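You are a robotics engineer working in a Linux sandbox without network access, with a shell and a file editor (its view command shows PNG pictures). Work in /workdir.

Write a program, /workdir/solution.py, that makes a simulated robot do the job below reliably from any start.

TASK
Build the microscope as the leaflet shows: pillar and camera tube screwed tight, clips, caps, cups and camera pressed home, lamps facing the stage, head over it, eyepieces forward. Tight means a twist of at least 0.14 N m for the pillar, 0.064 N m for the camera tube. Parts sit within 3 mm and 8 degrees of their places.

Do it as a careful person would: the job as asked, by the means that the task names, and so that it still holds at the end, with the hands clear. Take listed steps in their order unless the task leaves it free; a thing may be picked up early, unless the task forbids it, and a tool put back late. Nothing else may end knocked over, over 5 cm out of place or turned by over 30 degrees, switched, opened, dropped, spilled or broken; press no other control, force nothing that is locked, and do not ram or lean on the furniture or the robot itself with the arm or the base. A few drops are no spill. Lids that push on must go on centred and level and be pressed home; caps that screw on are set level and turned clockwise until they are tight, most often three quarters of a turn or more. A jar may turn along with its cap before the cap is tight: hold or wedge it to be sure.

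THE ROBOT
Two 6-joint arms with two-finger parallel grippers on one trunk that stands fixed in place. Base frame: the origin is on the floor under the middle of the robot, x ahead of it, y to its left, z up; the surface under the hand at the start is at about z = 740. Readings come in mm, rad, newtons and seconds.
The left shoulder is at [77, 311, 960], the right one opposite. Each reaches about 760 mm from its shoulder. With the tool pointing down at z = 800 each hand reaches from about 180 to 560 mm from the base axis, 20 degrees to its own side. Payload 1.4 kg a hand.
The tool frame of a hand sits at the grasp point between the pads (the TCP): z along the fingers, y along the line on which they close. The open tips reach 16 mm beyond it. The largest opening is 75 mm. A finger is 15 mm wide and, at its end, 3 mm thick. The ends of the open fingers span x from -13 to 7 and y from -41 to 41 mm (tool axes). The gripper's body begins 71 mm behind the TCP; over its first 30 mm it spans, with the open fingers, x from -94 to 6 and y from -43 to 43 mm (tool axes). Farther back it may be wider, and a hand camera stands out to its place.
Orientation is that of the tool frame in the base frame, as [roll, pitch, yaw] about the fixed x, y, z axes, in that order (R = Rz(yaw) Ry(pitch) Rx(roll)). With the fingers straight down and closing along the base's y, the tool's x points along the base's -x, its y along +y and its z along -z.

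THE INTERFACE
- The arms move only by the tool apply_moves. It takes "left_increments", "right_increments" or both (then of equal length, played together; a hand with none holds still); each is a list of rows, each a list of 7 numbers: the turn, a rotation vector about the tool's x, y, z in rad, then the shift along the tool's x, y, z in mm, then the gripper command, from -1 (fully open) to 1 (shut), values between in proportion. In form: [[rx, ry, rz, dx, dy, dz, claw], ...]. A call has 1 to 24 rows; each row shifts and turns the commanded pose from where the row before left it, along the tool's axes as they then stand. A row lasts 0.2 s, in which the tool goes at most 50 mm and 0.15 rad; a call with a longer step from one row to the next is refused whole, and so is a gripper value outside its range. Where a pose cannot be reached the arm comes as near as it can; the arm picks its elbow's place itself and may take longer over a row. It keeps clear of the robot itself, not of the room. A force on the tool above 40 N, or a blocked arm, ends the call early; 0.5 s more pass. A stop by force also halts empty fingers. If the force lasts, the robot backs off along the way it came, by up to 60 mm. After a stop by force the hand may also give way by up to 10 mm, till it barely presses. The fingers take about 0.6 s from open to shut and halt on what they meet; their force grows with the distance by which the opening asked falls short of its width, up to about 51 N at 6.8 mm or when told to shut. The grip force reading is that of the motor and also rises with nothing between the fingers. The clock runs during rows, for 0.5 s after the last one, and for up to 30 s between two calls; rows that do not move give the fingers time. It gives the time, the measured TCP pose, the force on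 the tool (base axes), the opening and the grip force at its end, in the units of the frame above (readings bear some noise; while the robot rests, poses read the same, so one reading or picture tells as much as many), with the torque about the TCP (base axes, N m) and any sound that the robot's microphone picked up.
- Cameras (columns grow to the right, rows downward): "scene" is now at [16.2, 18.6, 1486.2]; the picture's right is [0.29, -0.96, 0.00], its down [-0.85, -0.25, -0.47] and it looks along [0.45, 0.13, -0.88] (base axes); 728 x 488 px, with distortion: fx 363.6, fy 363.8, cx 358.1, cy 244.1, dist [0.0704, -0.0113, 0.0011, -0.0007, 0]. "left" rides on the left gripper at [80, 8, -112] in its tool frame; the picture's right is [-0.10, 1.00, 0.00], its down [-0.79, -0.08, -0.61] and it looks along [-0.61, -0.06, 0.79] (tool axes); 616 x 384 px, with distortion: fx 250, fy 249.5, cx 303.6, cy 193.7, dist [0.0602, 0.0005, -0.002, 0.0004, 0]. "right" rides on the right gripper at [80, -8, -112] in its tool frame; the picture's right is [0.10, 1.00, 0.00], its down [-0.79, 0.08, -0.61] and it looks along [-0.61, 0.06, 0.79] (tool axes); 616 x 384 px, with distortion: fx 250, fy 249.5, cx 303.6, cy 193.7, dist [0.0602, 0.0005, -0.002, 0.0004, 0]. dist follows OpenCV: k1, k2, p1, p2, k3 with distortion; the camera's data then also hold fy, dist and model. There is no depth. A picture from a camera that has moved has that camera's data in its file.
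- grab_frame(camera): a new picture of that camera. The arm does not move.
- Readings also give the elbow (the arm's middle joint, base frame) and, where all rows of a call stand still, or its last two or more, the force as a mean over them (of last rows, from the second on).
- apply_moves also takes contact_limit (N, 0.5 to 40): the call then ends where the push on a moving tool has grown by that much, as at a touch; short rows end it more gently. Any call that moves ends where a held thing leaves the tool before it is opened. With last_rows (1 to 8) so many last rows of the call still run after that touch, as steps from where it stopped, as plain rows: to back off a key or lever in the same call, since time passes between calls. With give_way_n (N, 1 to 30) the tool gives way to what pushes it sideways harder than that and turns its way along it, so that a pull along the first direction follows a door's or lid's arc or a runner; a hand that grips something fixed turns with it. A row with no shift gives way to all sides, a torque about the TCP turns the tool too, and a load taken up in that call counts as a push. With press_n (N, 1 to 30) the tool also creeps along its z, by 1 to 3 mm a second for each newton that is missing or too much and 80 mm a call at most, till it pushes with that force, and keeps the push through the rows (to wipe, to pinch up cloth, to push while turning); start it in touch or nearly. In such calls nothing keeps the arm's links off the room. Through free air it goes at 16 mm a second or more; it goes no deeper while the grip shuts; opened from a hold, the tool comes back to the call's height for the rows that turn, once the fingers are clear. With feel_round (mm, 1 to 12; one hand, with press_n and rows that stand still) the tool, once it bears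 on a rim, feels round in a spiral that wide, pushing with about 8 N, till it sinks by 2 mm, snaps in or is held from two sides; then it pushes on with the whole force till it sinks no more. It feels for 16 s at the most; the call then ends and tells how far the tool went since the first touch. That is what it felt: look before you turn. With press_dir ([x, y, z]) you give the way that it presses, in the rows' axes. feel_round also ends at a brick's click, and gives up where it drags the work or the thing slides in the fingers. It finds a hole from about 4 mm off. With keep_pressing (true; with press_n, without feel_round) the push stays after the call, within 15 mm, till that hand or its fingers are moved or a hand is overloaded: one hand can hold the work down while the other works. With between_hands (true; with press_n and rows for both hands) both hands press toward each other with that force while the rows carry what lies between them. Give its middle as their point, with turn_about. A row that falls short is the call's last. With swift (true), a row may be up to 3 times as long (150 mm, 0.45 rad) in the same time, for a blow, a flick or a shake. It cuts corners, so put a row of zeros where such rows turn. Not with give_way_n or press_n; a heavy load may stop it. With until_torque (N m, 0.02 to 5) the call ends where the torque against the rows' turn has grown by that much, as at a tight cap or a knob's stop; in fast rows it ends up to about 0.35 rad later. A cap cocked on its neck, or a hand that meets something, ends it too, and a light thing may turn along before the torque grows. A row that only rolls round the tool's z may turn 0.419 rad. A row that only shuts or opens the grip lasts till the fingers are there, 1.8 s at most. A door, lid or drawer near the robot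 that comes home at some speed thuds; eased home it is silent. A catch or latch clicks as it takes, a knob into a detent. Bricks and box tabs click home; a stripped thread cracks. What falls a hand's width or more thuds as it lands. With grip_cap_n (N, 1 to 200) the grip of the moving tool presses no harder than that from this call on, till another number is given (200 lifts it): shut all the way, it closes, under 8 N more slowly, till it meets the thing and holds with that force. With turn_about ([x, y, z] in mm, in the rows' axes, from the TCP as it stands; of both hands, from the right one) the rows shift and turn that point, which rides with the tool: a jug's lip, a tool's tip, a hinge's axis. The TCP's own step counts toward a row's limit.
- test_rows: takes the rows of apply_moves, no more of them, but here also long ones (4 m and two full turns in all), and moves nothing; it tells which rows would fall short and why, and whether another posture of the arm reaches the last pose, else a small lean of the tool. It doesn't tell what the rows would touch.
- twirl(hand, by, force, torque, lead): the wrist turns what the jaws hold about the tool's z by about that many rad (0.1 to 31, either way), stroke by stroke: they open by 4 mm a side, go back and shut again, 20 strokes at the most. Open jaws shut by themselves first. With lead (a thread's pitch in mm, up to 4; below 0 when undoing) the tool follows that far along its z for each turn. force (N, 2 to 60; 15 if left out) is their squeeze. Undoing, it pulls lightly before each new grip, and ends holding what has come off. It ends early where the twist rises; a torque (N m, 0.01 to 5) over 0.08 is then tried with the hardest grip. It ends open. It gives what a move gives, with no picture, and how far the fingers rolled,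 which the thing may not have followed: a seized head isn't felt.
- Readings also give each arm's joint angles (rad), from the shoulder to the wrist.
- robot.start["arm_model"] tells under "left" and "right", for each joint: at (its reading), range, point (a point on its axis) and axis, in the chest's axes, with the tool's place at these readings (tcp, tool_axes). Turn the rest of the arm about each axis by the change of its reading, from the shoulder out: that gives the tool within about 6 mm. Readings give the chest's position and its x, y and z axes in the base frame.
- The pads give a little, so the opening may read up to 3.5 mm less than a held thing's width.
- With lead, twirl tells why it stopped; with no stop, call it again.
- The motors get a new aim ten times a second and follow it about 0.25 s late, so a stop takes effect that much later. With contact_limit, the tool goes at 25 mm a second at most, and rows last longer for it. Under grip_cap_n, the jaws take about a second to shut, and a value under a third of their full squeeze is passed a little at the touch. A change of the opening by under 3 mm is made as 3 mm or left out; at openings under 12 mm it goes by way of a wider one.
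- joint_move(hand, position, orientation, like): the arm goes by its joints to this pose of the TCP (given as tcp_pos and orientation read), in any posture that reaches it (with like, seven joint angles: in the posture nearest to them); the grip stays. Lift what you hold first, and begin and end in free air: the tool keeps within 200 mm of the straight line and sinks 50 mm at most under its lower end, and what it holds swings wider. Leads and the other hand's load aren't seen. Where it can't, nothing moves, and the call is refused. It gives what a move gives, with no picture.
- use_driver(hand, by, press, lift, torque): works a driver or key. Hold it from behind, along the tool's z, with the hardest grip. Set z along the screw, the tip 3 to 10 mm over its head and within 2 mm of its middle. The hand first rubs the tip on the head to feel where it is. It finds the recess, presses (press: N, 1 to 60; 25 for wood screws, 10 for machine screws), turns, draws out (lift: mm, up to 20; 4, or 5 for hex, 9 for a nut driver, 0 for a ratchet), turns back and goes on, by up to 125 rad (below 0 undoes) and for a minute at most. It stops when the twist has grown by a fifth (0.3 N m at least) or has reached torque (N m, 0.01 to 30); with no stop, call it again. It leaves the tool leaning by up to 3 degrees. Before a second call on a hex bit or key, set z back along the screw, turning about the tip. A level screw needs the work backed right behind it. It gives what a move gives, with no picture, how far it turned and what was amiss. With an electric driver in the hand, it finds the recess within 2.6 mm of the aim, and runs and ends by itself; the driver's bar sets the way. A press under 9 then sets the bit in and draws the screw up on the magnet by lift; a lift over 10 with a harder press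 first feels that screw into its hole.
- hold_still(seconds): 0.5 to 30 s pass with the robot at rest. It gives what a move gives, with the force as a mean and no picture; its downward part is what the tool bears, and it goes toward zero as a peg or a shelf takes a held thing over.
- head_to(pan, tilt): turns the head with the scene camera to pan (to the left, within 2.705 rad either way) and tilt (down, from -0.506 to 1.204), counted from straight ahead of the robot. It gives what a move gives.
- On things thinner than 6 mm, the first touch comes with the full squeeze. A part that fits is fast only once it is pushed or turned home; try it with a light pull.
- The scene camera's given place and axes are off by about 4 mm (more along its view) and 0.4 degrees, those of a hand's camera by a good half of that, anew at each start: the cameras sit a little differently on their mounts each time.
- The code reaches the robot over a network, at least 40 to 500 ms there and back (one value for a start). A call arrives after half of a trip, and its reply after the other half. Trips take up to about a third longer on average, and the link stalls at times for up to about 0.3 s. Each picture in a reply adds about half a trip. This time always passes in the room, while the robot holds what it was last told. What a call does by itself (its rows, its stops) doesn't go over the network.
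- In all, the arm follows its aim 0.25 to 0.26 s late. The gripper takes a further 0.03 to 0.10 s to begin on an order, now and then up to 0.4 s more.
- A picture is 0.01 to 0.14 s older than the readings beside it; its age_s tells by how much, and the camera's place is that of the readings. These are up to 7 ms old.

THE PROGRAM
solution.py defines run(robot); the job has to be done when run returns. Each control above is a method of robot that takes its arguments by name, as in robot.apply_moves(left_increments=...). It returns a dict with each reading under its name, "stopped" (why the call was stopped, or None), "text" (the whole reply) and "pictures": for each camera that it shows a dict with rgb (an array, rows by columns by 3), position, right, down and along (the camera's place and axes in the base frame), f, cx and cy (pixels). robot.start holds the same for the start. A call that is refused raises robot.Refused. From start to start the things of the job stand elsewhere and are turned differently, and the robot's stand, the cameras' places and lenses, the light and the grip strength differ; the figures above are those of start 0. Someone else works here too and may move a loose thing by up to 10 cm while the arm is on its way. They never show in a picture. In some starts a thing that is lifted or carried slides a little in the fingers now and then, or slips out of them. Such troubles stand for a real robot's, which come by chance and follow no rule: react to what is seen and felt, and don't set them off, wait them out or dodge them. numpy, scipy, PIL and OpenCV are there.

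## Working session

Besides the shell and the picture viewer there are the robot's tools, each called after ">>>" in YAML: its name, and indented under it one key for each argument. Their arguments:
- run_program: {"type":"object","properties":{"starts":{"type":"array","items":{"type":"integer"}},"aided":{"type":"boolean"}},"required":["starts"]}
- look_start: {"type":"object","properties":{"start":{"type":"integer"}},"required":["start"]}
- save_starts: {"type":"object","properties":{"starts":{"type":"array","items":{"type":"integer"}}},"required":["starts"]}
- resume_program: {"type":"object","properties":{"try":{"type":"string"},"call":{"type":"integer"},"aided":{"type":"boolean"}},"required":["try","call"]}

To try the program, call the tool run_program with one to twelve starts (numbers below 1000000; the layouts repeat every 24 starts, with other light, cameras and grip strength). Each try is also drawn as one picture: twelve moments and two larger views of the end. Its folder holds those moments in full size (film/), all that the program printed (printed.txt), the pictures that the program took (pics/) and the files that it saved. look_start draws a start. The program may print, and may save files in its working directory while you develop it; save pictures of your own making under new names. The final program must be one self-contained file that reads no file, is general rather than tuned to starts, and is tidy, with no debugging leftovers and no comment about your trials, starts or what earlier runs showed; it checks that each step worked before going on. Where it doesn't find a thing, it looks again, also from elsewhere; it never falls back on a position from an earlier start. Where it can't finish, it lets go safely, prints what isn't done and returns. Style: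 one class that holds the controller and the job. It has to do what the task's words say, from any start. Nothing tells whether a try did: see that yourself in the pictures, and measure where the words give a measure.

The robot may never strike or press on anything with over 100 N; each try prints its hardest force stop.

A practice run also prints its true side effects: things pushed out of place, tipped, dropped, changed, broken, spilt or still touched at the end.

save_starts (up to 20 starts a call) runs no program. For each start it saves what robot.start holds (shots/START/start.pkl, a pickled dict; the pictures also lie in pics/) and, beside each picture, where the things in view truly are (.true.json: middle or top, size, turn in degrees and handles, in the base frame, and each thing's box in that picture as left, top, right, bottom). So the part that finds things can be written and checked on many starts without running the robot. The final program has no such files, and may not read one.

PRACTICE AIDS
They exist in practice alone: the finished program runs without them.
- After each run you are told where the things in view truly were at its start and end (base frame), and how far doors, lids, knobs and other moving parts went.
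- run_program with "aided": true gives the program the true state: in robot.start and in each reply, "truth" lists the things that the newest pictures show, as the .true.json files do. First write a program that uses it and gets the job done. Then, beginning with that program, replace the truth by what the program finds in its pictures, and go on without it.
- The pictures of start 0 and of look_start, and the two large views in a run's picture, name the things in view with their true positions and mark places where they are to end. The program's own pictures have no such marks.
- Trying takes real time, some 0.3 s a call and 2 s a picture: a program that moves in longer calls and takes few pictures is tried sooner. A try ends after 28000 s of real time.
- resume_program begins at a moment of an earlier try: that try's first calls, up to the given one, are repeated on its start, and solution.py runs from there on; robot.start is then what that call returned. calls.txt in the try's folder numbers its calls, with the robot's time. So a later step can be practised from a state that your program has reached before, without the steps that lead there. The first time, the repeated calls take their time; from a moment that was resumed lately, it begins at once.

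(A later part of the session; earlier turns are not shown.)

```bash
cd /workdir; head -c 29000 src/m_job.py
```

```text
    # ------------------------------------------------------------ taking and leaving parts

    def grasp(self, part, leg, squeeze=None):
        """Takes a part with a leg's grip, after a close look at it and at what lies round it."""
        belief, hand, width = self.belief, leg.hand, min(leg.width + leg.start.spare, 75)
        self.park(OTHER[hand])
        self.claw[hand] = max(self.claw[hand], 1 - 2 * width / 75)
        self.tried = belief.pose(part) @ leg.take
        self.go(hand, belief.pose(part) @ leg.take @ frame(-35 * Z))
        self.open(hand, width)
        self.review(hand, part)
        self.slide(hand, belief.pose(part) @ leg.take @ frame(-14 * Z))
        self.review(hand, part, wide=False)
        tool = belief.pose(part) @ leg.take
        self.settle(hand, tool @ frame(-5 * Z), tolerance=2.5)
        miss = self.settle(hand, tool, tolerance=1.0 if part.shape.radius < 32 or part.kind in ("plate", "lamp") else 2.0)
        if np.linalg.norm(miss[:3]) > 5:
            raise Trouble(f"something is in the way at the {part.kind}")
        width = self.shut(hand, squeeze or SQUEEZE.get(part.kind, 50))
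        self.note("grasp", part.kind, miss, width, leg.width)
        if not -4.5 - 10 * (part.kind == "cup") < width - leg.width < 3:
            self.let_go(hand, leg.width + leg.start.spare - width)
            if part.seat is None:
                self.lose(part)
            raise Trouble(f"the {part.kind} is not in the grip")

    def hold(self, part, leg):
        """From now on a part rides with the hand whose fingers have shut on it and lined it up."""
        belief, hand = self.belief, leg.hand
        belief.hand_over(part, hand)
        part.pose = turned(part.pose, swing(part.pose[:3, :3] @ leg.grip[:3, 1], Y), apply(part.pose, leg.point))
        part.pose = shifted(part.pose, -apply(part.pose, leg.point)[1] * Y)
        part.pinched, self.gripped = leg.point, belief.width[hand]
        belief.loosen(part, belief.in_grip(part, (0.6, 20, 0.6), (20, 2, 20)))
        slopes = both(belief.pose(hand)).T @ belief.between(part, hand, apply(belief.pose(part), leg.point))
        belief.constrain(slopes[[1, 3, 5]], np.zeros(3), np.array([0.3, 0.012, 0.012]))
        if part.kind in ("clip", "lamp"):
            roll = lever(belief.pose(part)[:3, :3] @ (part.shape.middle - leg.point))[:, 3:] @ belief.pose(part)[:3, 2]
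            belief.loosen(part, np.outer(roll, roll) * (2 * DEG) ** 2)

    def pick_up(self, part, leg):
        self.grasp(part, leg)
        self.hold(part, leg)
        self.slide(leg.hand, shifted(self.belief.pose(leg.hand), leg.start.out))
        self.check_hold(part)

    def check_hold(self, part, *others, wide=False):
        """Sees that a part is still in the hand and how it sits there, and that these other things have not moved."""
        hand = part.holder
        share = self.review(hand, part, *others, wide=wide)
        self.note("held", share, self.belief.width[hand])
        if self.belief.width[hand] < 0.5 * self.gripped:
            raise Trouble(f"the {part.kind} has slipped out")

    def let_go(self, hand, spare):
        """Opens the fingers and draws them back."""
        tool = self.belief.pose(hand)
        self.open(hand, self.belief.width[hand] + spare + 1)
        self.withdraw(hand, -35 * tool[:3, 2], 35 * unit(Z - tool[:3, 2]), 35 * Z)

    def set_down(self, part, stop, goal):
        belief, hand = self.belief, part.holder
        self.go(hand, shifted(goal, 22 * Z) @ inverse(part.pose))
        self.check_hold(part, wide=True)
        self.slide(hand, shifted(goal, 5 * Z) @ inverse(part.pose))
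        self.settle(hand, shifted(goal, 3 * Z) @ inverse(part.pose), tolerance=2)
        low = apply(belief.pose(part), part.shape.cloud)
        low = low[low[:, 2].argmin()]
        self.dip(hand, low, Z, low[2] - TABLE + 0.5)
        pose = belief.pose(part)
        self.note("down", difference(pose, goal))
        belief.hand_over(part, None)
        belief.pin(part, frame([*pose[:2, 3], goal[2, 3]], goal[:3, :3]), np.zeros((6, 6)))
        belief.loosen(part, doubt((2.5, 2.5, 0.4), (1.5, 1.5, 5)))
        self.let_go(hand, stop.spare + 11 * (part.kind == "cup"))
        self.review(hand, part, wide=False)

    def put_aside(self, part, *clear):
        """Lays a held part on a free place of the mat, well away from the points to keep clear."""
        belief = self.belief
        _, stop, goal = best_goal(belief, part, table_stops(belief, part, clear))
        if stop is None:
            raise Trouble(f"there is no place to lay the {part.kind} down")
        self.set_down(part, stop, goal)

    def make_room(self, part, things):
        """Moves the first of these things that a hand can take away from a part. Tells whether there was one."""
        spot = apply(self.belief.pose(part), part.shape.middle)
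        for thing in things:
            _, legs = plan(self.belief, thing, table_stops(self.belief, thing, [spot]))
            self.note("room", thing.kind, len(legs))
            if legs:
                self.pick_up(thing, legs[0])
                self.put_aside(thing, spot)
                return True
        return False

    # ------------------------------------------------------------ putting parts in

    def home(self, seat):
        return self.belief.pose(seat.parent) @ seat.pose

    def tip(self, part):
        return apply(self.belief.pose(part), part.shape.low[2] * Z)

    def offset(self, part, seat):
        """Where a part's lower end is against where it is when home, in the seat's axes."""
        return apply(inverse(self.home(seat)), self.tip(part)) - part.shape.low[2] * Z

    def yaw(self, part, seat, folds=None):
        """By how much a part is turned from the way it has to face in its seat."""
        axes, folds = (inverse(self.home(seat)) @ self.belief.pose(part))[:3, :3], folds or (4 if part.kind == "camera" else 1)
        return wrap(folds * math.atan2(axes[1, 0] - axes[0, 1], axes[0, 0] + axes[1, 1])) / folds

    def tool_for(self, part, seat, offset, yaw=None):
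        """The tool's pose that puts a held part square to its seat, by this offset in the seat's axes from home."""
        yaw = self.yaw(part, seat, 1) if yaw is None else yaw
        return self.home(seat) @ frame(offset, spin(2, yaw)) @ inverse(part.pose)

    def watch(self, part, seat, eyes, slides=True):
        """Sees with these cameras how a held part stands to its seat."""
        shares = [self.look(eye, seat.parent, part, slides=slides) for eye in eyes]
        self.note("watch", [(s[part], s[seat.parent]) for s in shares], self.offset(part, seat))
        seen = [share[seat.parent] for share in shares if share[seat.parent] is not None]
        if seen and max(seen) < 0.3:
            raise Trouble(f"the {seat.parent.kind} is not seen where it was")

    def witness(self, hand, seat):
        """Brings the other hand's camera to see a seat's mouth from the side. Gives the cameras that see it."""
        home = self.home(seat)
        mouth, axis = apply(home, (SHAPES[seat.kind].low[2] + seat.entry) * Z), home[:3, 2]
        sight = unit(mouth - apply(self.belief.pose(hand), [80, 0, -112]))
        targets = [mouth + up * axis + 6 * side for up in (1, 8, 16) for side in (X, Y, -X, -Y)]
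        return [hand] if self.vantage(OTHER[hand], targets, 170, (15, 50), [sight, axis]) is None else [OTHER[hand], hand]

    def poise(self, part, seat, spot, yaw):
        """Holds a part where a dip of the shoulder takes it to this spot at its seat's mouth."""
        hand, home = part.holder, self.home(seat)
        fall = self.fall(hand, self.tip(part))
        offset = np.append(spot, seat.entry) + 3.2 * (fall @ home[:3, :3]) / (fall @ home[:3, 2])
        miss = self.settle(hand, self.tool_for(part, seat, offset, yaw), apply(home, offset + part.shape.low[2] * Z),
                           unit(fall), 0.55 * seat.catch)
        self.note("poised", spot, miss)

    def push(self, part, seat, forces):
        """Pushes a held part toward its seat with one force after another. Gives how far it still is from home."""
        tool = self.tool_for(part, seat, self.offset(part, seat) * Z)
        self.bear(part.holder, [tool] * len(forces), self.tip(part), -np.outer(forces, self.home(seat)[:3, 2]))
        self.note("push", forces[-1], self.offset(part, seat), np.array(self.reply[part.holder + "_wrist_force"]))
        return self.offset(part, seat)[2]

    def enter(self, part, seat, yaw):
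        """Brings a held part into the mouth of its seat, trying spot after spot round where it is seen."""
        hand, axis = part.holder, self.home(seat)[:3, 2]
        self.tried = self.tool_for(part, seat, 0 * Z, yaw)
        self.go(hand, self.tool_for(part, seat, (seat.entry + 14) * Z, yaw))
        self.check_hold(part, seat.parent)
        eyes = self.witness(hand, seat)
        self.slide(hand, self.tool_for(part, seat, (seat.entry + 7) * Z, yaw), 4)
        self.heard.clear()
        for count, spot in enumerate(PECKS):
            if count % 3 == 0:
                self.watch(part, seat, eyes)
            self.poise(part, seat, spot * seat.catch, yaw)
            self.dip(hand, self.tip(part), axis, self.offset(part, seat)[2] - seat.entry + min(seat.free, 2.8))
            self.note("dipped", seat.entry, self.offset(part, seat))
            if seat.drop or self.push(part, seat, [1, 2, 3, 3]) < seat.entry - 0.55 * seat.free:
                self.watch(part, seat, eyes, slides=not seat.drop)
                *aside, height = self.offset(part, seat)
                if seat.drop or self.snapped() or (-3 < height < seat.entry - 0.4 * seat.free and math.hypot(*aside) < 1.6 + seat.catch / 2):
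                    return
            self.push(part, seat, [1, 0])
            self.dip(hand, self.tip(part), axis, self.offset(part, seat)[2] - seat.entry - 3)
        raise Trouble(f"the {part.kind} does not go in")

    def lower(self, part, seat, yaw):
        """Slides a held part down to its seat, pushing harder while it sticks. Gives how far it still is from home."""
        height, force = self.offset(part, seat)[2], 2.0
        while height > (1.2 if force < 6 else 2.5) and force < 15:
            heights = np.linspace(height, max(height - 30, -0.5), 3 + int(min(height, 30) / 5))
            path = [self.tool_for(part, seat, h * Z, yaw) for h in heights]
            self.bear(part.holder, path, self.tip(part), -force * self.home(seat)[:3, 2])
            height, before = self.offset(part, seat)[2], height
            force += 3 if height > (before + heights[-1]) / 2 else 0
            self.note("lowered", force, self.offset(part, seat), np.array(self.reply[part.holder + "_wrist_force"]))
        self.push(part, seat, [force, force + 1, force + 1])
        return self.push(part, seat, [force / 2, 0])

    def snapped(self):
        return any("snap" in sound or "click" in sound for sound in self.heard)

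    def press(self, seat, push):
        """Has a hand push harder and harder till a part is heard to snap into its seat; push takes a list of forces,
        and gives how far from home the part then seems to be."""
        force = 3
        with contextlib.suppress(Trouble):
            while force < 24 and not self.snapped() and push(force + np.array([1, 2, 3])) > -4:
                force += 3
            push(np.linspace(force, 0, 5)[1:])
        seat.fast = self.snapped()

    def stamp(self, part, seat):
        """Presses a part that sits loosely on its seat home with the fingertips."""
        belief, found = self.belief, best_stamp(self.belief, part)
        if found is None:
            raise Trouble(f"no hand can press the {part.kind} home")
        (hand, touch), (height, width), axis = found, TOPS[part.kind], self.home(seat)[:3, 2]
        self.note("stamp", hand, angle(touch[:3, 2], -Z) / DEG)
        self.park(OTHER[hand])
        self.claw[hand], self.tried = 1 - 2 * width / 75, belief.pose(part) @ touch
        self.go(hand, belief.pose(part) @ frame(12 * Z) @ touch)
        self.review(hand, part, wide=False)
        top, tool = apply(belief.pose(part), height * Z), belief.pose(part) @ touch
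        self.settle(hand, shifted(tool, 2.5 * axis), top + 2.5 * axis, axis, 0.9)

        def push(forces):
            self.bear(hand, [tool] * len(forces), top, -np.outer(forces, axis))
            self.note("stamped", forces[-1], difference(belief.pose(hand), tool), np.array(self.reply[hand + "_wrist_force"]))
            return difference(belief.pose(hand), tool)[:3] @ axis + 3

        self.heard.clear()
        push([1, 2, 3])
        self.press(seat, push)
        self.withdraw(hand, 30 * axis, 30 * unit(axis - belief.pose(hand)[:3, 2]))
        self.seat_down(part, seat, 0 if seat.fast else self.offset(part, seat)[2])
        self.confirm(part, seat, hand)
        if not seat.fast:
            raise Trouble(f"the {part.kind} has not snapped in")

    def seat_down(self, part, seat, height):
        """From now on a part rides with its seat's bearer, this far from home; all that bears it may have swivelled."""
        pose = seat.pose @ frame(height * Z, spin(2, self.yaw(part, seat, 1) * (part.kind in SWIVELS)))
        part.holder, part.seat, seat.part = seat.parent, seat, part
        rise = 0.4 if seat.fast else 0.7 if height == 0 else 1.5
        self.belief.pin(part, pose, doubt((0.4, 0.4, rise), (seat.lean, seat.lean, 3 * (part.kind in SWIVELS))))
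        self.unsettle(seat.parent, 1.5)

    def unsettle(self, part, degrees, yaw=0.0):
        """Allows that a seated part has turned about its axis by about this angle, and those that bear it a little."""
        if part.kind in SWIVELS:
            part.pose, span = about_z(part.pose, yaw), self.belief.span(part)
            self.belief.covariance[span, span] += doubt(0.15, (0.3 * part.seat.lean, 0.3 * part.seat.lean, degrees))
        if part.seat:
            self.unsettle(part.seat.parent, min(degrees, 2))

    def confirm(self, part, seat, hand):
        """Sees how a part sits in its seat. If it has slid off or fallen, it counts as loose again."""
        belief, sights = self.belief, []
        perched = seat.entry < 12 and not seat.fast
        guesses = [(doubt((1, 1, 4), (3, 3, 10)), 0.12)] + [(doubt((5, 5, 8), 15), 0.2)] * perched
        while True:
            share = self.look(hand, seat.parent, part)[part]
            if share is not None and share < 0.55 and self.refit(part, guesses, 0.55):
                share = belief.observe(hand, self.view.picture, part)
            *aside, height = self.offset(part, seat)
            tilt = angle(part.pose[:3, 2], seat.pose[:3, 2])
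            self.note("confirm", part.kind, share, self.offset(part, seat), "tilt", tilt / DEG, "yaw", self.yaw(part, seat) / DEG)
            gone = (share or 0) < 0.4 and perched and lacks(belief, hand, self.view.picture, part)
            if gone or (perched and (math.hypot(*aside) > 3.5 or tilt > 10 * DEG)):
                belief.hand_over(part, None)
                seat.part, part.seat, part.turns = None, None, 0.0
                if gone:
                    self.lose(part)
                raise Trouble(f"the {part.kind} does not sit in its place")
            if (share or 0) > 0.4 or len(sights) == 2:
                return
            sights.append(self.vantage(hand, apply(belief.pose(part), part.shape.middle), 160, (25, 70), sights))
            if sights[-1] is None:
                return

    def bring(self, part, seat):
        """Takes a loose part to its seat, by way of the table where the grip has to change, and puts it in."""
        belief = self.belief
        for _ in range(7):
            cost, legs = plan(belief, part, seat_stops(belief, part, seat))
            self.note("plan", part.kind, cost, [(leg.hand, np.degrees(angle((leg.goal @ leg.grip)[:3, 2], -Z))) for leg in legs])
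            near, upon = neighbours(belief, part)
            if self.make_room(part, upon) or self.present(part, seat, min(cost - 3, 12)) or (not legs and self.make_room(part, near)):
                continue
            if not legs:
                raise Trouble(f"no hand reaches the {part.kind} and its seat")
            leg = legs[0]
            self.pick_up(part, leg)
            _, stop, goal = best_goal(belief, part, seat_stops(belief, part, seat) if leg.end.seated else [leg.end])
            if stop is None:
                self.put_aside(part)
            elif stop.seated:
                break
            else:
                self.set_down(part, stop, goal)
        else:
            raise Trouble(f"the {part.kind} cannot be taken the right way")
        yaw = rotvec(inverse(self.home(seat)) @ goal)[2]
        self.enter(part, seat, yaw)
        self.finish(part, seat, yaw)

    def finish(self, part, seat, yaw):
        """Takes a held part that has entered its seat as far in as it goes, and leaves it there."""
        hand, height = part.holder, 1.5 * (seat.fit == "press")
        with contextlib.suppress(Trouble):
            self.park(OTHER[hand])
            if seat.fit == "press":
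                self.press(seat, lambda forces: self.push(part, seat, forces))
            elif seat.fit == "screw":
                height = SCREWS[part.kind].turns * SCREWS[part.kind].lead
                self.push(part, seat, [4, 4, 2, 0])
            elif not seat.drop:
                height = self.lower(part, seat, yaw)
        self.seat_down(part, seat, 0 if seat.fast or (seat.fit is None and height < 2.5) else height)
        self.let_go(hand, 7)
        self.confirm(part, seat, hand)

    # ------------------------------------------------------------ turning parts in their seats

    def take_to_turn(self, part, yaw, squeeze=None):
        """Grips a seated part for turning it. Gives the leg, the part's axis as a pose at the pads, and the tool's arc."""
        found = best_stroke(self.belief, part, yaw)
        if found is None:
            raise Trouble(f"no hand can turn the {part.kind}")
        leg, stroke = found
        self.note("stroke", part.kind, leg.hand, yaw / DEG, stroke / DEG, angle((self.belief.pose(part) @ leg.take)[:3, 2], -Z) / DEG, leg.point)
        self.grasp(part, leg, squeeze)
        return leg, self.belief.pose(part) @ frame(leg.point[2] * Z), stroke

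    @staticmethod
    def arc(tool, pivot, yaw):
        shares = np.linspace(0, 1, math.ceil(abs(yaw) / 0.125) + 2)
        return [turned(tool, share * yaw * pivot[:3, 2], pivot[:3, 3]) for share in shares]

    def dragged(self, hand, bearer, stroke):
        """Sees by how much a part that swivels has turned along with a stroke."""
        belief, pose, shares = self.belief, bearer.pose, []
        self.unsettle(bearer, 3)
        picture = Picture(self.robot.grab_frame(camera=hand)["pictures"][hand])
        yaws = np.linspace(0, stroke, int(abs(stroke) / (10 * DEG)) + 2)
        for yaw in yaws:
            bearer.pose = about_z(pose, yaw)
            shares.append((belief.observe(hand, picture, bearer, extra=doubt(1.5, (0.3, 0.3, 4))) or (0,))[0])
            if shares[0] > 0.65:
                break
        bearer.pose = about_z(pose, yaws[np.argmax(shares)])
        self.unsettle(bearer, 5 * bool(np.argmax(shares)))
        self.look(hand, bearer)
        self.note("dragged", shares, rotvec(inverse(pose) @ bearer.pose)[2] / DEG)
        return abs(rotvec(inverse(pose) @ bearer.pose)[2])

    def screw(self, part, seat):
        """Turns a part clockwise, stroke by stroke, till the pads slip on it or its bearer turns along with it,
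        at a twist well above the one asked for."""
        belief, thread, firm = self.belief, SCREWS[part.kind], 0
        leg, pivot, most = self.take_to_turn(part, -200 * DEG, thread.squeeze)
        hand, start = leg.hand, belief.pose(part) @ leg.take
        centre = pivot[:3, 3]
        while True:
            stroke = -min(-most, max((thread.turns - 0.1 - part.turns) * 2 * math.pi, thread.last))
            arc, twists = self.arc(belief.pose(hand), pivot, stroke), []
            for half in (arc[:len(arc) // 2], arc[len(arc) // 2:]):
                self.bear(hand, [belief.pose(hand), *half, half[-1], half[-1]], pivot[:3, 3], -thread.press * pivot[:3, 2])
                twists.append(-self.twist(hand, pivot))
            self.bear(hand, [belief.pose(hand)] * 2, pivot[:3, 3], np.zeros(3))
            self.open(hand, leg.width + 12)
            part.turns -= stroke / (2 * math.pi)
            part.pose = seat.pose @ frame(max(thread.turns - part.turns, 0) * thread.lead * Z)
            dragged = self.dragged(hand, seat.parent, stroke) if seat.parent.kind in SWIVELS else 0
            firm = firm + 1 if np.mean(twists) > thread.twist else 0
            self.note("twist", twists, part.turns, self.spy(hand))
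            seat.fast = (dragged > 15 * DEG or firm >= thread.strokes) and part.turns > 0.7 * thread.turns
            if seat.fast or dragged > 15 * DEG or part.turns > thread.turns + 2.5:
                break
            pivot = belief.pose(part) @ frame(leg.point[2] * Z)
            tool = shifted(start, pivot[:3, 3] - centre)
            self.follow(hand, [self.reading(hand, pose) for pose in self.arc(tool, pivot, stroke)[::3][::-1]], 45)
            self.settle(hand, tool, tolerance=2)
            self.shut(hand, thread.squeeze)
        self.seat_down(part, seat, 0 if seat.fast else 2)
        self.let_go(hand, 0)
        self.confirm(part, seat, hand)
        if not seat.fast:
            raise Trouble(f"the {part.kind} does not get tight")

    def swivel(self, part, seat, goal=0.0):
        """Turns a seated part till it has the goal's yaw; the camera only the way that keeps its tube tight."""
        belief = self.belief

        def wanted():
            yaw = goal - self.yaw(part, seat)
            return yaw - math.pi / 2 if part.kind == "camera" and yaw > 0 else yaw

        for count in range(6):
            if abs(goal - self.yaw(part, seat)) < ASKEW[part.kind] * (1 + 0.25 * max(count - 1, 0)) + 0.15 * abs(goal):
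                return
            leg, pivot, stroke = self.take_to_turn(part, wanted())
            hand, tool = leg.hand, belief.pose(leg.hand)
            stroke = min(stroke, wanted(), key=abs) if abs(stroke) > 20 * DEG else wanted()
            done = aim = 0.0
            for _ in range(4):
                arc = self.arc(turned(tool, done * pivot[:3, 2], pivot[:3, 3]), pivot, aim + stroke - 2 * done)
                aim += stroke - done
                self.bear(hand, arc + arc[-1:], pivot[:3, 3], -0.5 * pivot[:3, 2])
                done = rotvec(belief.pose(hand) @ inverse(tool)) @ pivot[:3, 2]
                self.note("swivel", stroke / DEG, done / DEG, self.twist(hand, pivot))
                if abs(stroke - done) < 0.4 * ASKEW[part.kind]:
                    break
            self.bear(hand, [belief.pose(hand)] * 2, pivot[:3, 3], np.zeros(3))
            self.unsettle(part, 2 + abs(done) / DEG / 15, done)
            self.let_go(hand, 9)
            self.confirm(part, seat, hand)
        raise Trouble(f"the {part.kind} does not face the right way")

    def present(self, part, seat, most):
        """Turns the head for the time being, if that brings the cost of filling a seat on it under the most allowed."""
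        belief, head = self.belief, self.belief.of("head")[0]
        pose = head.pose
        for yaw in np.array([30, -30, 60, -60]) * DEG if most > 4 and seat.on in ("head", "eyepiece") else ():
            head.pose = about_z(head.seat.pose, yaw)
            cost = plan(belief, part, seat_stops(belief, part, seat))[0]
            head.pose = pose
            if cost < most:
                self.swivel(head, head.seat, yaw)
                return True
        return False

    # ------------------------------------------------------------ the job

    def recover(self):
        """Frees both hands after a step that has not worked."""
        belief = self.belief
        for hand in sorted(SIDE, key=lambda hand: belief.held(hand) is not None):
            part = belief.held(hand)
            if part and belief.width[hand] < 0.5 * self.gripped:
                self.lose(part)
            elif part:
                self.withdraw(hand, 25 * Z, 45 * Z)
                self.find_all()
                self.put_aside(part)
            if min(Space(belief, hand).clearance(belief.posture(hand), belief.width[hand])) < 10:
                self.let_go(hand, 8 * (self.claw[hand] == 1))
            self.park(hand)

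    def find_all(self):
        """Looks for lost things that have not been searched for since they went missing."""
        for everywhere in (False, True, True):
            if any(thing.lost and thing not in self.missing and (everywhere or thing.clues) for thing in self.belief.things):
                self.search(everywhere)
        self.missing = [thing for thing in self.belief.things if thing.lost]

    def fill(self, seat):
        """Gets one seat's part in, fast and facing the right way."""
        belief = self.belief
        self.find_all()
        if seat.part is None:
            if seat.parent.lost or all(part.lost or part.seat for part in belief.of(seat.kind)):
                self.search(True)
            parts = [part for part in belief.of(seat.kind) if not part.lost and part.seat is None]
            if seat.parent.lost or not parts:
                raise Trouble(f"the {seat.on if parts else seat.kind} is not found")
            self.bring(min(parts, key=lambda part: len(parts) > 1 and plan(belief, part, seat_stops(belief, part, seat))[0]), seat)
        if seat.fit is None and not seat.drop and self.offset(seat.part, seat)[2] > 2.5:
            self.hold(seat.part, self.take_to_turn(seat.part, STEP)[0])
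            self.finish(seat.part, seat, None)
            raise Trouble(f"the {seat.kind} sticks on its way in")
        if seat.fit == "press" and not seat.fast:
            self.stamp(seat.part, seat)
        if seat.fit == "screw" and not seat.fast:
            self.screw(seat.part, seat)
        if seat.kind in SWIVELS:
            self.swivel(seat.part, seat)

    def achieve(self, seat):
        """Tries to fill a seat, each time in another way. Gives what stood against it last, or None."""
        self.belief.failed.clear()
        for _ in range(6):
            self.tried = None
            try:
                return self.fill(seat)
            except self.setbacks as setback:
                self.note("TROUBLE", setback)
                reason = str(setback)
                self.belief.failed += [] if self.tried is None else [self.tried]
            for _ in range(4):
                try:
                    self.recover()
                    break
                except self.setbacks as setback:
                    self.note("TROUBLE in recovery", setback)
        return reason

    def inspect(self):
        """Sees from both sides how the parts that swivel have come to stand."""
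        belief = self.belief
        for part in belief.of(*SWIVELS):
            self.unsettle(part, 2)
        for hand in SIDE:
            self.park(OTHER[hand])
            for kind, rises in (("head", (40, 80)), ("lamp", (25, 50))):
                part = max(belief.of(kind), key=lambda part: SIDE[hand] * belief.pose(part)[1, 3])
                if self.vantage(hand, apply(belief.pose(part), part.shape.middle), 220, rises) is not None:
                    self.look(hand)
        self.note("inspected", [(part.kind, self.yaw(part, part.seat) / DEG) for part in belief.of(*SWIVELS)])

    def build(self):
        """Does the leaflet's steps in their order, and squares up what they have turned."""
        belief, seats = self.belief, [seat for step in self.steps for seat in step]
        self.survey()
        for step in self.steps:
            for i, seat in enumerate(step):
                bearers = [thing for thing in belief.of(seat.on) if thing.seat or seat.on == "base"]
                seat.parent = bearers[i % len(bearers)]
                reason = self.achieve(seat)
                if reason:
                    return print(f"Not done: the {seat.kind} and the steps after it, since {reason}.")
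            if step[0].kind == "cup":
                with contextlib.suppress(*self.setbacks):
                    self.inspect()
            for seat in reversed(seats) if step[0].kind in ("tube", "cup") else ():
                if seat.part and seat.kind in SWIVELS and self.achieve(seat):
                    print(f"Not done: the {seat.kind} does not face quite the right way.")
        with contextlib.suppress(*self.setbacks):
            self.recover()

    def note(self, *words):
        pass


def run(robot):
    Builder(robot).build()
```

```bash
cd /workdir; cat src/g_grips.py; cat src/c_parts.py
```

```text
# ---------------------------------------------------------------- how the parts are held, and where they go

ROUND = {"filter", "plate", "pillar", "sleeve", "cap", "tube", "eyepiece", "cup"}
SWIVELS = {"clip", "lamp", "arm", "head", "camera"}
STEP = 7.5 * DEG
TIP, PAD = [(2.2, 14), (5, 13.7)], [(2, 11), (0, 5), (-4, 0)]


def around(point, width, cost, depths, count=1, axis=Z):
    """Handles across a round piece, in so many directions; the point may be given by its height on the part's axis."""
    point = np.array(point) if np.ndim(point) else point * Z
    return [(point, rot(2 * math.pi * i / count * axis) @ cross(axis, X), width, cost, depths) for i in range(count)]


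def across(point, closing, width, cost, depths=PAD):
    return [(np.array(point), way * closing, width, cost, depths) for way in (1, -1)]


HANDLES = {
    "filter": around(1.5, 40, 0, None),
    "plate": around(2.5, 60, 0, None),
    "clip": around(9.5, 10.8, 0, TIP, 24) + around(11.7, 10.8, 0.1, TIP, 24) + across((0, -13, 3), Z, 1, 1, TIP)
    + across((0, -28, 3), Z, 1, 1.2, TIP),
    "lamp": around(13.5, 14.6, 0, TIP, 24) + across((0, -26.6, 52.6), rot(32 * DEG * X) @ Z, 17, 1.5, TIP)
    + across((0, 0, 36), Y, 4.8, 1.5, TIP),
    "pillar": around(70, 22, 0.2, PAD[1:]) + around(100, 22, 0, PAD[1:]) + around(130, 22, 0.1, PAD[1:]),
    "sleeve": around(45, 32, 0, PAD[1:]) + around(58, 32, 0.1, PAD[:2]),
    "arm": around(34, 44.4, 0.2, PAD, 24) + around(22, 44.4, 0.2, PAD[1:], 24) + across((0, -39.4, 28), X, 64, 0.3)
    + [h for a in range(-90, 91, 45) for h in across(rot(a * DEG * Z) @ [0, -30.6, 10] - 105.5 * Y, rot(a * DEG * Z) @ Y, 7.2, 3, PAD[:1])],
    "cap": around(7.5, 26, 0, TIP + PAD[:1]) + around(10, 26, 0.5, TIP),
    "head": [h for y, z, cost in ((-9, 44, 0), (-3, 46, 0.2), (7, 47, 0.7), (18, 48, 1.5), (4, 37, 0.5)) for h in across((0, y, z), X, 56, cost)]
    + around(17, 58.8, 0.3, PAD[:2], 24) + around(-11, 50, 1.5, PAD[:2], 24)
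    + [h for x in (-1, 1) for h in across((37 * x, -38.5, 42), Y, 36, 2) + across((37 * x, -40, 43.2), Z, 26.5, 2)
       + around([28 * x, -56.4, 82.7] - 12 * TUBE_AXIS, 30, 2.5, PAD[:2], 12, TUBE_AXIS)],
    "tube": around(17, 30, 0, PAD) + around(25, 30, 0.1, PAD[:2]) + around(9, 30, 0.5, PAD[:1]),
    "camera": around(22, 38, 0, PAD) + around(29, 38, 0.1, TIP + PAD[:2]),
    "eyepiece": around(13, 29, 0, PAD) + around(18, 29, 0.3, TIP),
    "cup": around(8, 32.9, 0, TIP + PAD[:1]) + around(9.5, 32.9, 2, [(2.2, 19)]) + around(8.5, 32.9, 4, [(2.2, 23)]),
}
TOPS = {"plate": (5, 22), "filter": (3, 12), "clip": (14.2, 0), "cap": (16, 8), "camera": (36, 18), "cup": (13.5, 26)}


class Grips:
    """The ways to pinch one kind of part: the tool's pose in the part's frame, the pinched point, width and cost,
    and by how much the fingers open beyond that width to come at it."""

    def __init__(self, kind):
        found, shape = [], SHAPES[kind]
        for point, closing, width, cost, depths in HANDLES[kind]:
            for tilt in np.arange(-24, 24) * STEP:
                down = rot(tilt * closing) @ unit(cross(closing, cross(closing, Z if abs(closing[2]) < 0.99 else X)))
                axes = np.column_stack([cross(closing, down), closing, down])
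                for x, z in depths or self.flush(axes, point[2]):
                    found.append((frame(point - axes @ [x, 0, z], axes), point, width, cost + 0.02 * max(z - 5, 0)))
        tools, points, widths, costs = (np.array(column, float) for column in zip(*found))
        kept = self.room(shape, tools, widths) > -0.3
        tools, points, widths, costs, spares = tools[kept], points[kept], widths[kept], costs[kept], np.array([7, 10, 14])
        room = np.array([np.minimum(*(self.room(shape, tools @ frame(-back * Z), np.minimum(widths + spare, 75)) for back in (0, 12)))
                         for spare in spares])
        room = np.minimum(np.minimum.accumulate(np.where(room < spares[:, None] / 2 - 0.6, room, 4)), 3.5)
        risk = np.where(room > 0.3, 3 / (np.abs(room) + 0.5) - 0.75, np.inf) + 0.06 * (14 - spares[:, None])
        kept = np.isfinite(risk.min(0))
        self.tools, self.points, self.widths = tools[kept], points[kept], widths[kept]
        self.costs, self.spares = (costs + risk.min(0))[kept], spares[risk.argmin(0)][kept]
        self.weak = ((self.points - self.tools[:, :3, 3]) * self.tools[:, :3, 2]).sum(1) > 17

    @staticmethod
    def room(shape, tools, widths):
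        """The least gap between a shape and the gripper at each of these poses and openings."""
        inside = spread(tools, BALLS[:, :3] + widths[:, None, None] * BALLS[:, 4:] * Y)
        gaps = np.array([shape.distance(points) for points in inside.swapaxes(0, 1)]).T
        return (gaps - BALLS[:, 3] - 4.3 * (BALLS[:, 2] < -60)).min(1)

    @staticmethod
    def flush(axes, height):
        """The point of the pads that takes a disc so that the fingers end level with its underside."""
        if axes[2, 2] > -0.6:
            return []
        corner = min([(7.5, 0, 16.2), (2.2, 0, 16.2), (-3, 0, 16.2)], key=lambda c: axes[2] @ c + 1e-3 * abs(c[0] - 2))
        return [(corner + (height - 0.8) * axes[2])[::2]]

    @classmethod
    @functools.cache
    def of(cls, kind):
        return cls(kind)


def about_z(pose, angles):
    return pose @ frames(np.zeros(3), spin(2, angles))


def twins(kind, pose):
    """The poses that a part may be taken to have when it has this one, as far as they are of use for a grip."""
    if kind not in ROUND:
        return about_z(pose, np.arange(4 if kind == "camera" else 1) * math.pi / 2)
    if abs(pose[2, 2]) > 0.7:
        return about_z(pose, np.arange(24) * 2 * STEP)
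    return about_z(pose, math.atan2(pose[2, 1], pose[2, 0]) + np.array([0, math.pi]))


class Seat:
    """Where a part goes on another and how it is made fast.

    It slides in by entry, of which it goes free under a light push; it finds its way in from catch off, may then
    lean by so many degrees, and is let go at drop above its place."""

    def __init__(self, kind, on, place, entry, free, catch, lean, fit=None, axes=None, drop=0.0):
        self.kind, self.on, self.pose, self.fit = kind, on, frame(place, axes), fit
        self.entry, self.free, self.catch, self.lean, self.drop = entry, free, catch, lean, drop
        self.parent, self.part, self.fast = None, None, False


def leaflet_steps():
    """The seats in the leaflet's order. Each names the kind of part that bears it."""
    lean, aim = spin(0, 30 * DEG), math.atan2(64, 52)
    return [
        [Seat("filter", "base", (0, -30, DECK - 6.5), 6.5, 1.2, 1, 0.3, drop=2.2)],
        [Seat("plate", "base", (0, -30, DECK - 3.5), 3.5, 0.8, 1, 0.3, drop=2.7)],
        [Seat("clip", "base", (x, 10, DECK), 8.3, 4.8, 1, 1.5, "press") for x in (-22, 22)],
        [Seat("lamp", "base", (way * 64, 22, DECK), 11, 5, 1.2, 3, None, spin(2, -way * aim)) for way in (-1, 1)],
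        [Seat("pillar", "base", (0, 75, 30), 10.5, 4, 1.2, 0.3, "screw")],
        [Seat("sleeve", "pillar", (0, 0, 0), 158, 5, 3, 0.5)],
        [Seat("arm", "pillar", (0, 0, 70), 88, 5, 3, 1.2)],
        [Seat("cap", "pillar", (0, 0, 150.8), 7.2, 3, 1.2, 1, "press")],
        [Seat("head", "arm", (0, -105.5, 17.5), 33, 7, 3.5, 0.7)],
        [Seat("tube", "head", (0, 8, 61), 6.5, 3, 1.2, 0.5, "screw")],
        [Seat("camera", "tube", (0, 0, 33.1), 6.2, 3, 1.2, 1, "press")],
        [Seat("eyepiece", "head", (x, -56.4, 82.7), 19.5, 5, 1.2, 1.5, None, lean) for x in (-28, 28)],
        [Seat("cup", "eyepiece", (0, 0, 23.3), 4.6, 2, 1.2, 2, "press") for _ in range(2)]]


def resting(kind, up, place=(0, 0), yaw=0.0):
    """The pose of a part that is laid on the table with this direction of its own upward, its middle over a place."""
    shape, axes = SHAPES[kind], spin(2, yaw) @ rot(swing(up, Z) if up[2] > -0.999 else math.pi * X)
    for _ in range(4):
        down, (normals, depths) = -axes[2], shape.hull
        with np.errstate(divide="ignore"):
            face = normals[np.where(normals @ down > 0, depths / (normals @ down), np.inf).argmin()]
        axes = rot(swing(axes @ face, -Z)) @ axes
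    return frame([*(place - (axes @ shape.middle)[:2]), TABLE - (shape.cloud @ axes[2]).min()], axes)


RESTS = {kind: [Z] for kind in HANDLES}
RESTS.update(clip=[X, -X], lamp=[X, -X], tube=[Z, X], eyepiece=[Z, X], camera=[Z, X])


# ---------------------------------------------------------------- the kit

DECK = 22.0
TUBE_AXIS = np.array([0, -math.sin(30 * DEG), math.cos(30 * DEG)])


def ring(inner, outer, height, material, at=(0, 0, 0)):
    return lathe([(r, z, material) for r, z in ((inner, 0), (outer, 0), (outer, height), (inner, height), (inner, 0))], at)


def socket(x, y, mouth, bore):
    section = [(0, 0), (mouth, 0), (mouth, DECK), (bore, DECK - 2), (bore, DECK - 10), (0, DECK - 10)]
    return lathe([(r, z, BLACK) for r, z in section], (x, y, 0))


def post(x, y, radius, bore, height):
    return lathe([(0, 0, TRAY), (radius, 0, TRAY), (radius, height, TRAY), (bore, height, TRAY), (bore, 6, TRAY),
                  (0, 6, TRAY)], (x, y, 0))


SOCKETS = [(x, 10, 4.4, 2.2) for x in (-22, 22)] + [(x, 22, 6.4, 4.2) for x in (-64, 64)]
GOOSENECK = [(0, 0, 24.5), (0, -0.3, 45.6), (0, -6, 56.7), (0, -20.7, 61.1)]
SHAPES = {
    "base": Shape(
        block((-85, -110, 0), (85, 110, DECK), WHITE), *(socket(*s) for s in SOCKETS),
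        lathe([(0, 0, WHITE), (30.3, 0, WHITE), (30.3, DECK, BLACK), (30.2, DECK - 3.5, BLACK), (20.1, DECK - 3.5, WHITE),
               (20.1, DECK - 6.5, WHITE), (13.8, DECK - 6.5, CREAM), (0, DECK - 6.5, CREAM)], (0, -30, 0)),
        lathe([(0, DECK, WHITE), (18, DECK, WHITE), (18, 30, WHITE), (4.2, 30, METAL), (4.2, 40.5, METAL), (0, 40.5, METAL)],
              (0, 75, 0)),
        bores=[s[:3] for s in SOCKETS] + [(0, -30, 30.2)]),
    "filter": Shape(rod((0, 0, 0), (0, 0, 3), 20, BLUE)),
    "plate": Shape(rod((0, 0, 0), (0, 0, 5), 30, BLACK)),
    "clip": Shape(
        lathe([(r, z, METAL) for r, z in ((0, -8.3), (0.8, -8.3), (1.6, -6.4), (1.6, 0), (5.25, 0), (5.25, 13.2), (4.2, 14.2),
                                          (0, 14.2))]),
        block((-3.6, -38.5, 2.3), (3.6, -4.5, 3.6), METAL), spacing=1.5),
    "lamp": Shape(
        lathe([(0, -11, METAL), (3, -11, METAL), (4, -9.5, METAL), (4, 0, BLACK), (7.3, 0, BLACK), (7.3, 20.5, BLACK),
               (5.2, 24.5, BLACK), (0, 24.5, BLACK)]),
        *(rod(a, b, 2.4, METAL) for a, b in zip(GOOSENECK, GOOSENECK[1:])),
        lathe([(0, 0, BLACK), (4.8, 0, BLACK), (8.5, 6.4, BLACK), (8.5, 20.5, BLACK), (7.3, 20.5, CREAM), (0, 20.5, CREAM)],
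              (0, -15.2, 59.7), (0, -math.cos(32 * DEG), -math.sin(32 * DEG))), spacing=2),
    "pillar": Shape(lathe([(r, z, METAL) for r, z in ((0, 13), (4.3, 13), (4.3, 0), (11, 0), (11, 148.8), (9, 150.8),
                                                      (7.2, 150.8), (7.2, 158), (0, 158))])),
    "sleeve": Shape(ring(11.5, 16, 70, BLACK)),
    "arm": Shape(
        ring(11.8, 22.2, 46, WHITE), ring(27, 34.2, 17.5, WHITE, (0, -105.5, 0)),
        block((-17, -58.5, 0), (17, -14, 46), WHITE, 1), block((-15, -76.5, 0), (15, -56, 17.6), WHITE, 1),
        *(lathe([(0, 17, BLACK), (14.35, 17, BLACK), (14.35, 31, BLACK), (13.3, 32, BLACK), (0, 32, BLACK)],
                (0, -39.4, 26.7), way * X) for way in (1, -1))),
    "cap": Shape(lathe([(r, z, BLACK) for r, z in ((0, 8), (7.3, 8), (7.3, 0), (13, 0), (13, 12.2), (11.1, 16), (0, 16))]),
                 spacing=2),
    "head": Shape(
        lathe([(0, -33, BLACK), (20.5, -33, BLACK), (25, -23, BLACK), (25, 0, WHITE), (32, 0, WHITE), (32, 6, WHITE),
               (29.4, 11, BLACK), (29.4, 23, WHITE), (29.4, 27.4, WHITE), (0, 27.4, WHITE)]),
        block((-28, -26, 27.4), (28, 32, 61), WHITE, 3), block((-45, -56.5, 30), (45, -20.5, 56.5), WHITE, 3),
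        lathe([(0, 61, METAL), (10, 61, METAL), (10, 67.5, METAL), (7.2, 67.5, BLACK), (0, 67.5, BLACK)], (0, 8, 0)),
        *(lathe([(r, z, BLACK) for r, z in ((0, -42), (15, -42), (15, 0), (12, 0), (12, -21), (0, -21))],
                (x, -56.4, 82.7), TUBE_AXIS) for x in (-28, 28))),
    "tube": Shape(lathe([(0, 10, BLACK), (10, 10, METAL), (10, 0, METAL), (15, 0, METAL), (15, 13.4, BLACK),
                         (15, 27.1, METAL), (15, 32.1, METAL), (14, 33.1, METAL), (10.2, 33.1, BLACK), (10.2, 39.3, BLACK),
                         (0, 39.3, BLACK)]), spacing=2),
    "camera": Shape(
        block((-19, -19, 6), (19, 19, 36), BLUE, 2.3), ring(10.4, 15, 6, BLACK), rod((0, 0, 35), (0, 0, 36.1), 9, BLACK),
        spacing=2),
    "eyepiece": Shape(lathe([(0, -19.5, METAL), (11.3, -19.5, METAL), (11.3, 0, BLACK), (14.5, 0, BLACK), (14.5, 23.3, BLACK),
                             (12.5, 23.3, BLACK), (12.5, 26.4, BLACK), (11.2, 27.9, BLACK), (10.2, 27.9, WHITE),
                             (7.1, 27.9, BLACK), (0, 27.9, BLACK)]), spacing=2),
    "cup": Shape(lathe([(r, z, BLACK) for r, z in ((12.4, 0), (15.8, 0), (16.9, 13.5), (12.4, 13.5), (10, 6), (12.4, 5),
                                                   (12.4, 0))]), spacing=2),
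    "wide tray": Shape(
        block((-120, -70, 0), (180, 70, 4.5), TRAY), rod((0, 0, 4.5), (0, 0, 14), 15, TRAY),
        rod((-80, 0, 4.5), (-80, 0, 14), 12, TRAY), post(71, 12, 7, 3, 19), post(116, 12, 7, 3, 19),
        post(159, 52, 9.5, 4.6, 21), post(159, -27, 9.5, 4.6, 21), spacing=4),
    "small tray": Shape(block((-170, -68, 0), (40, 52, 4.5), TRAY), ring(26, 32, 42, TRAY, (-100, 0, 0)), spacing=4),
    "leaflet": Shape(solid([(x, y, z) for x, z in ((0, 0), (190, 243), (196, 240), (196, 0)) for y in (-218, 218)], NOTHING), spacing=10),
}
WEIGHTS = {"head": 0.78, "arm": 0.4, "pillar": 0.27, "sleeve": 0.06, "tube": 0.07, "camera": 0.07, "eyepiece": 0.06, "lamp": 0.03}


def finger(way):
    cuts = [[(x, way * y, z) for x in (7.5, back) for y in (inner, outer)] for z, back, inner, outer in FINGER_SECTIONS]
    return Shape(solid(cuts[0] + cuts[1], HAND), solid(cuts[1] + cuts[2], HAND), solid(sum(cuts[2:], []), HAND), spacing=2)


FINGER_SECTIONS = [(16.2, -3, 0, 3), (-9, -24, 0.1, 6.8), (-36, -58, 2.3, 18.1), (-50, -93, 3.5, 24), (-68, -93, 4.5, 24)]
FINGERS = {way: finger(way) for way in (1, -1)}
GRIPPER = Shape(block((-94, -52, -101), (6, 52, -71), NOTHING), block((-2, -64, -72), (9, 64, -59), NOTHING),
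                rod((-44, 0, -100), (-44, 0, -200), 38, NOTHING), block((-10, -14, -140), (98, 14, -127), NOTHING), spacing=50)
LINKS = [Shape(rod((0, 0, -45), (0, 0, length + 45), 52, NOTHING), spacing=50) for length in (264, 252, 74)]
BENCH = Shape(block((0, -600, 0), (1100, -45, 25), NOTHING), block((450, -600, 0), (1100, -60, 120), NOTHING), spacing=50)
TRUNK = Shape(block((-200, -405, 815), (157, 405, 897), NOTHING), rod((0, 0, 897), (0, 0, 1400), 35, NOTHING),
              *(rod((60, y, 897), (60, y, 1000), 55, NOTHING) for y in (300, -300)), spacing=50)
```

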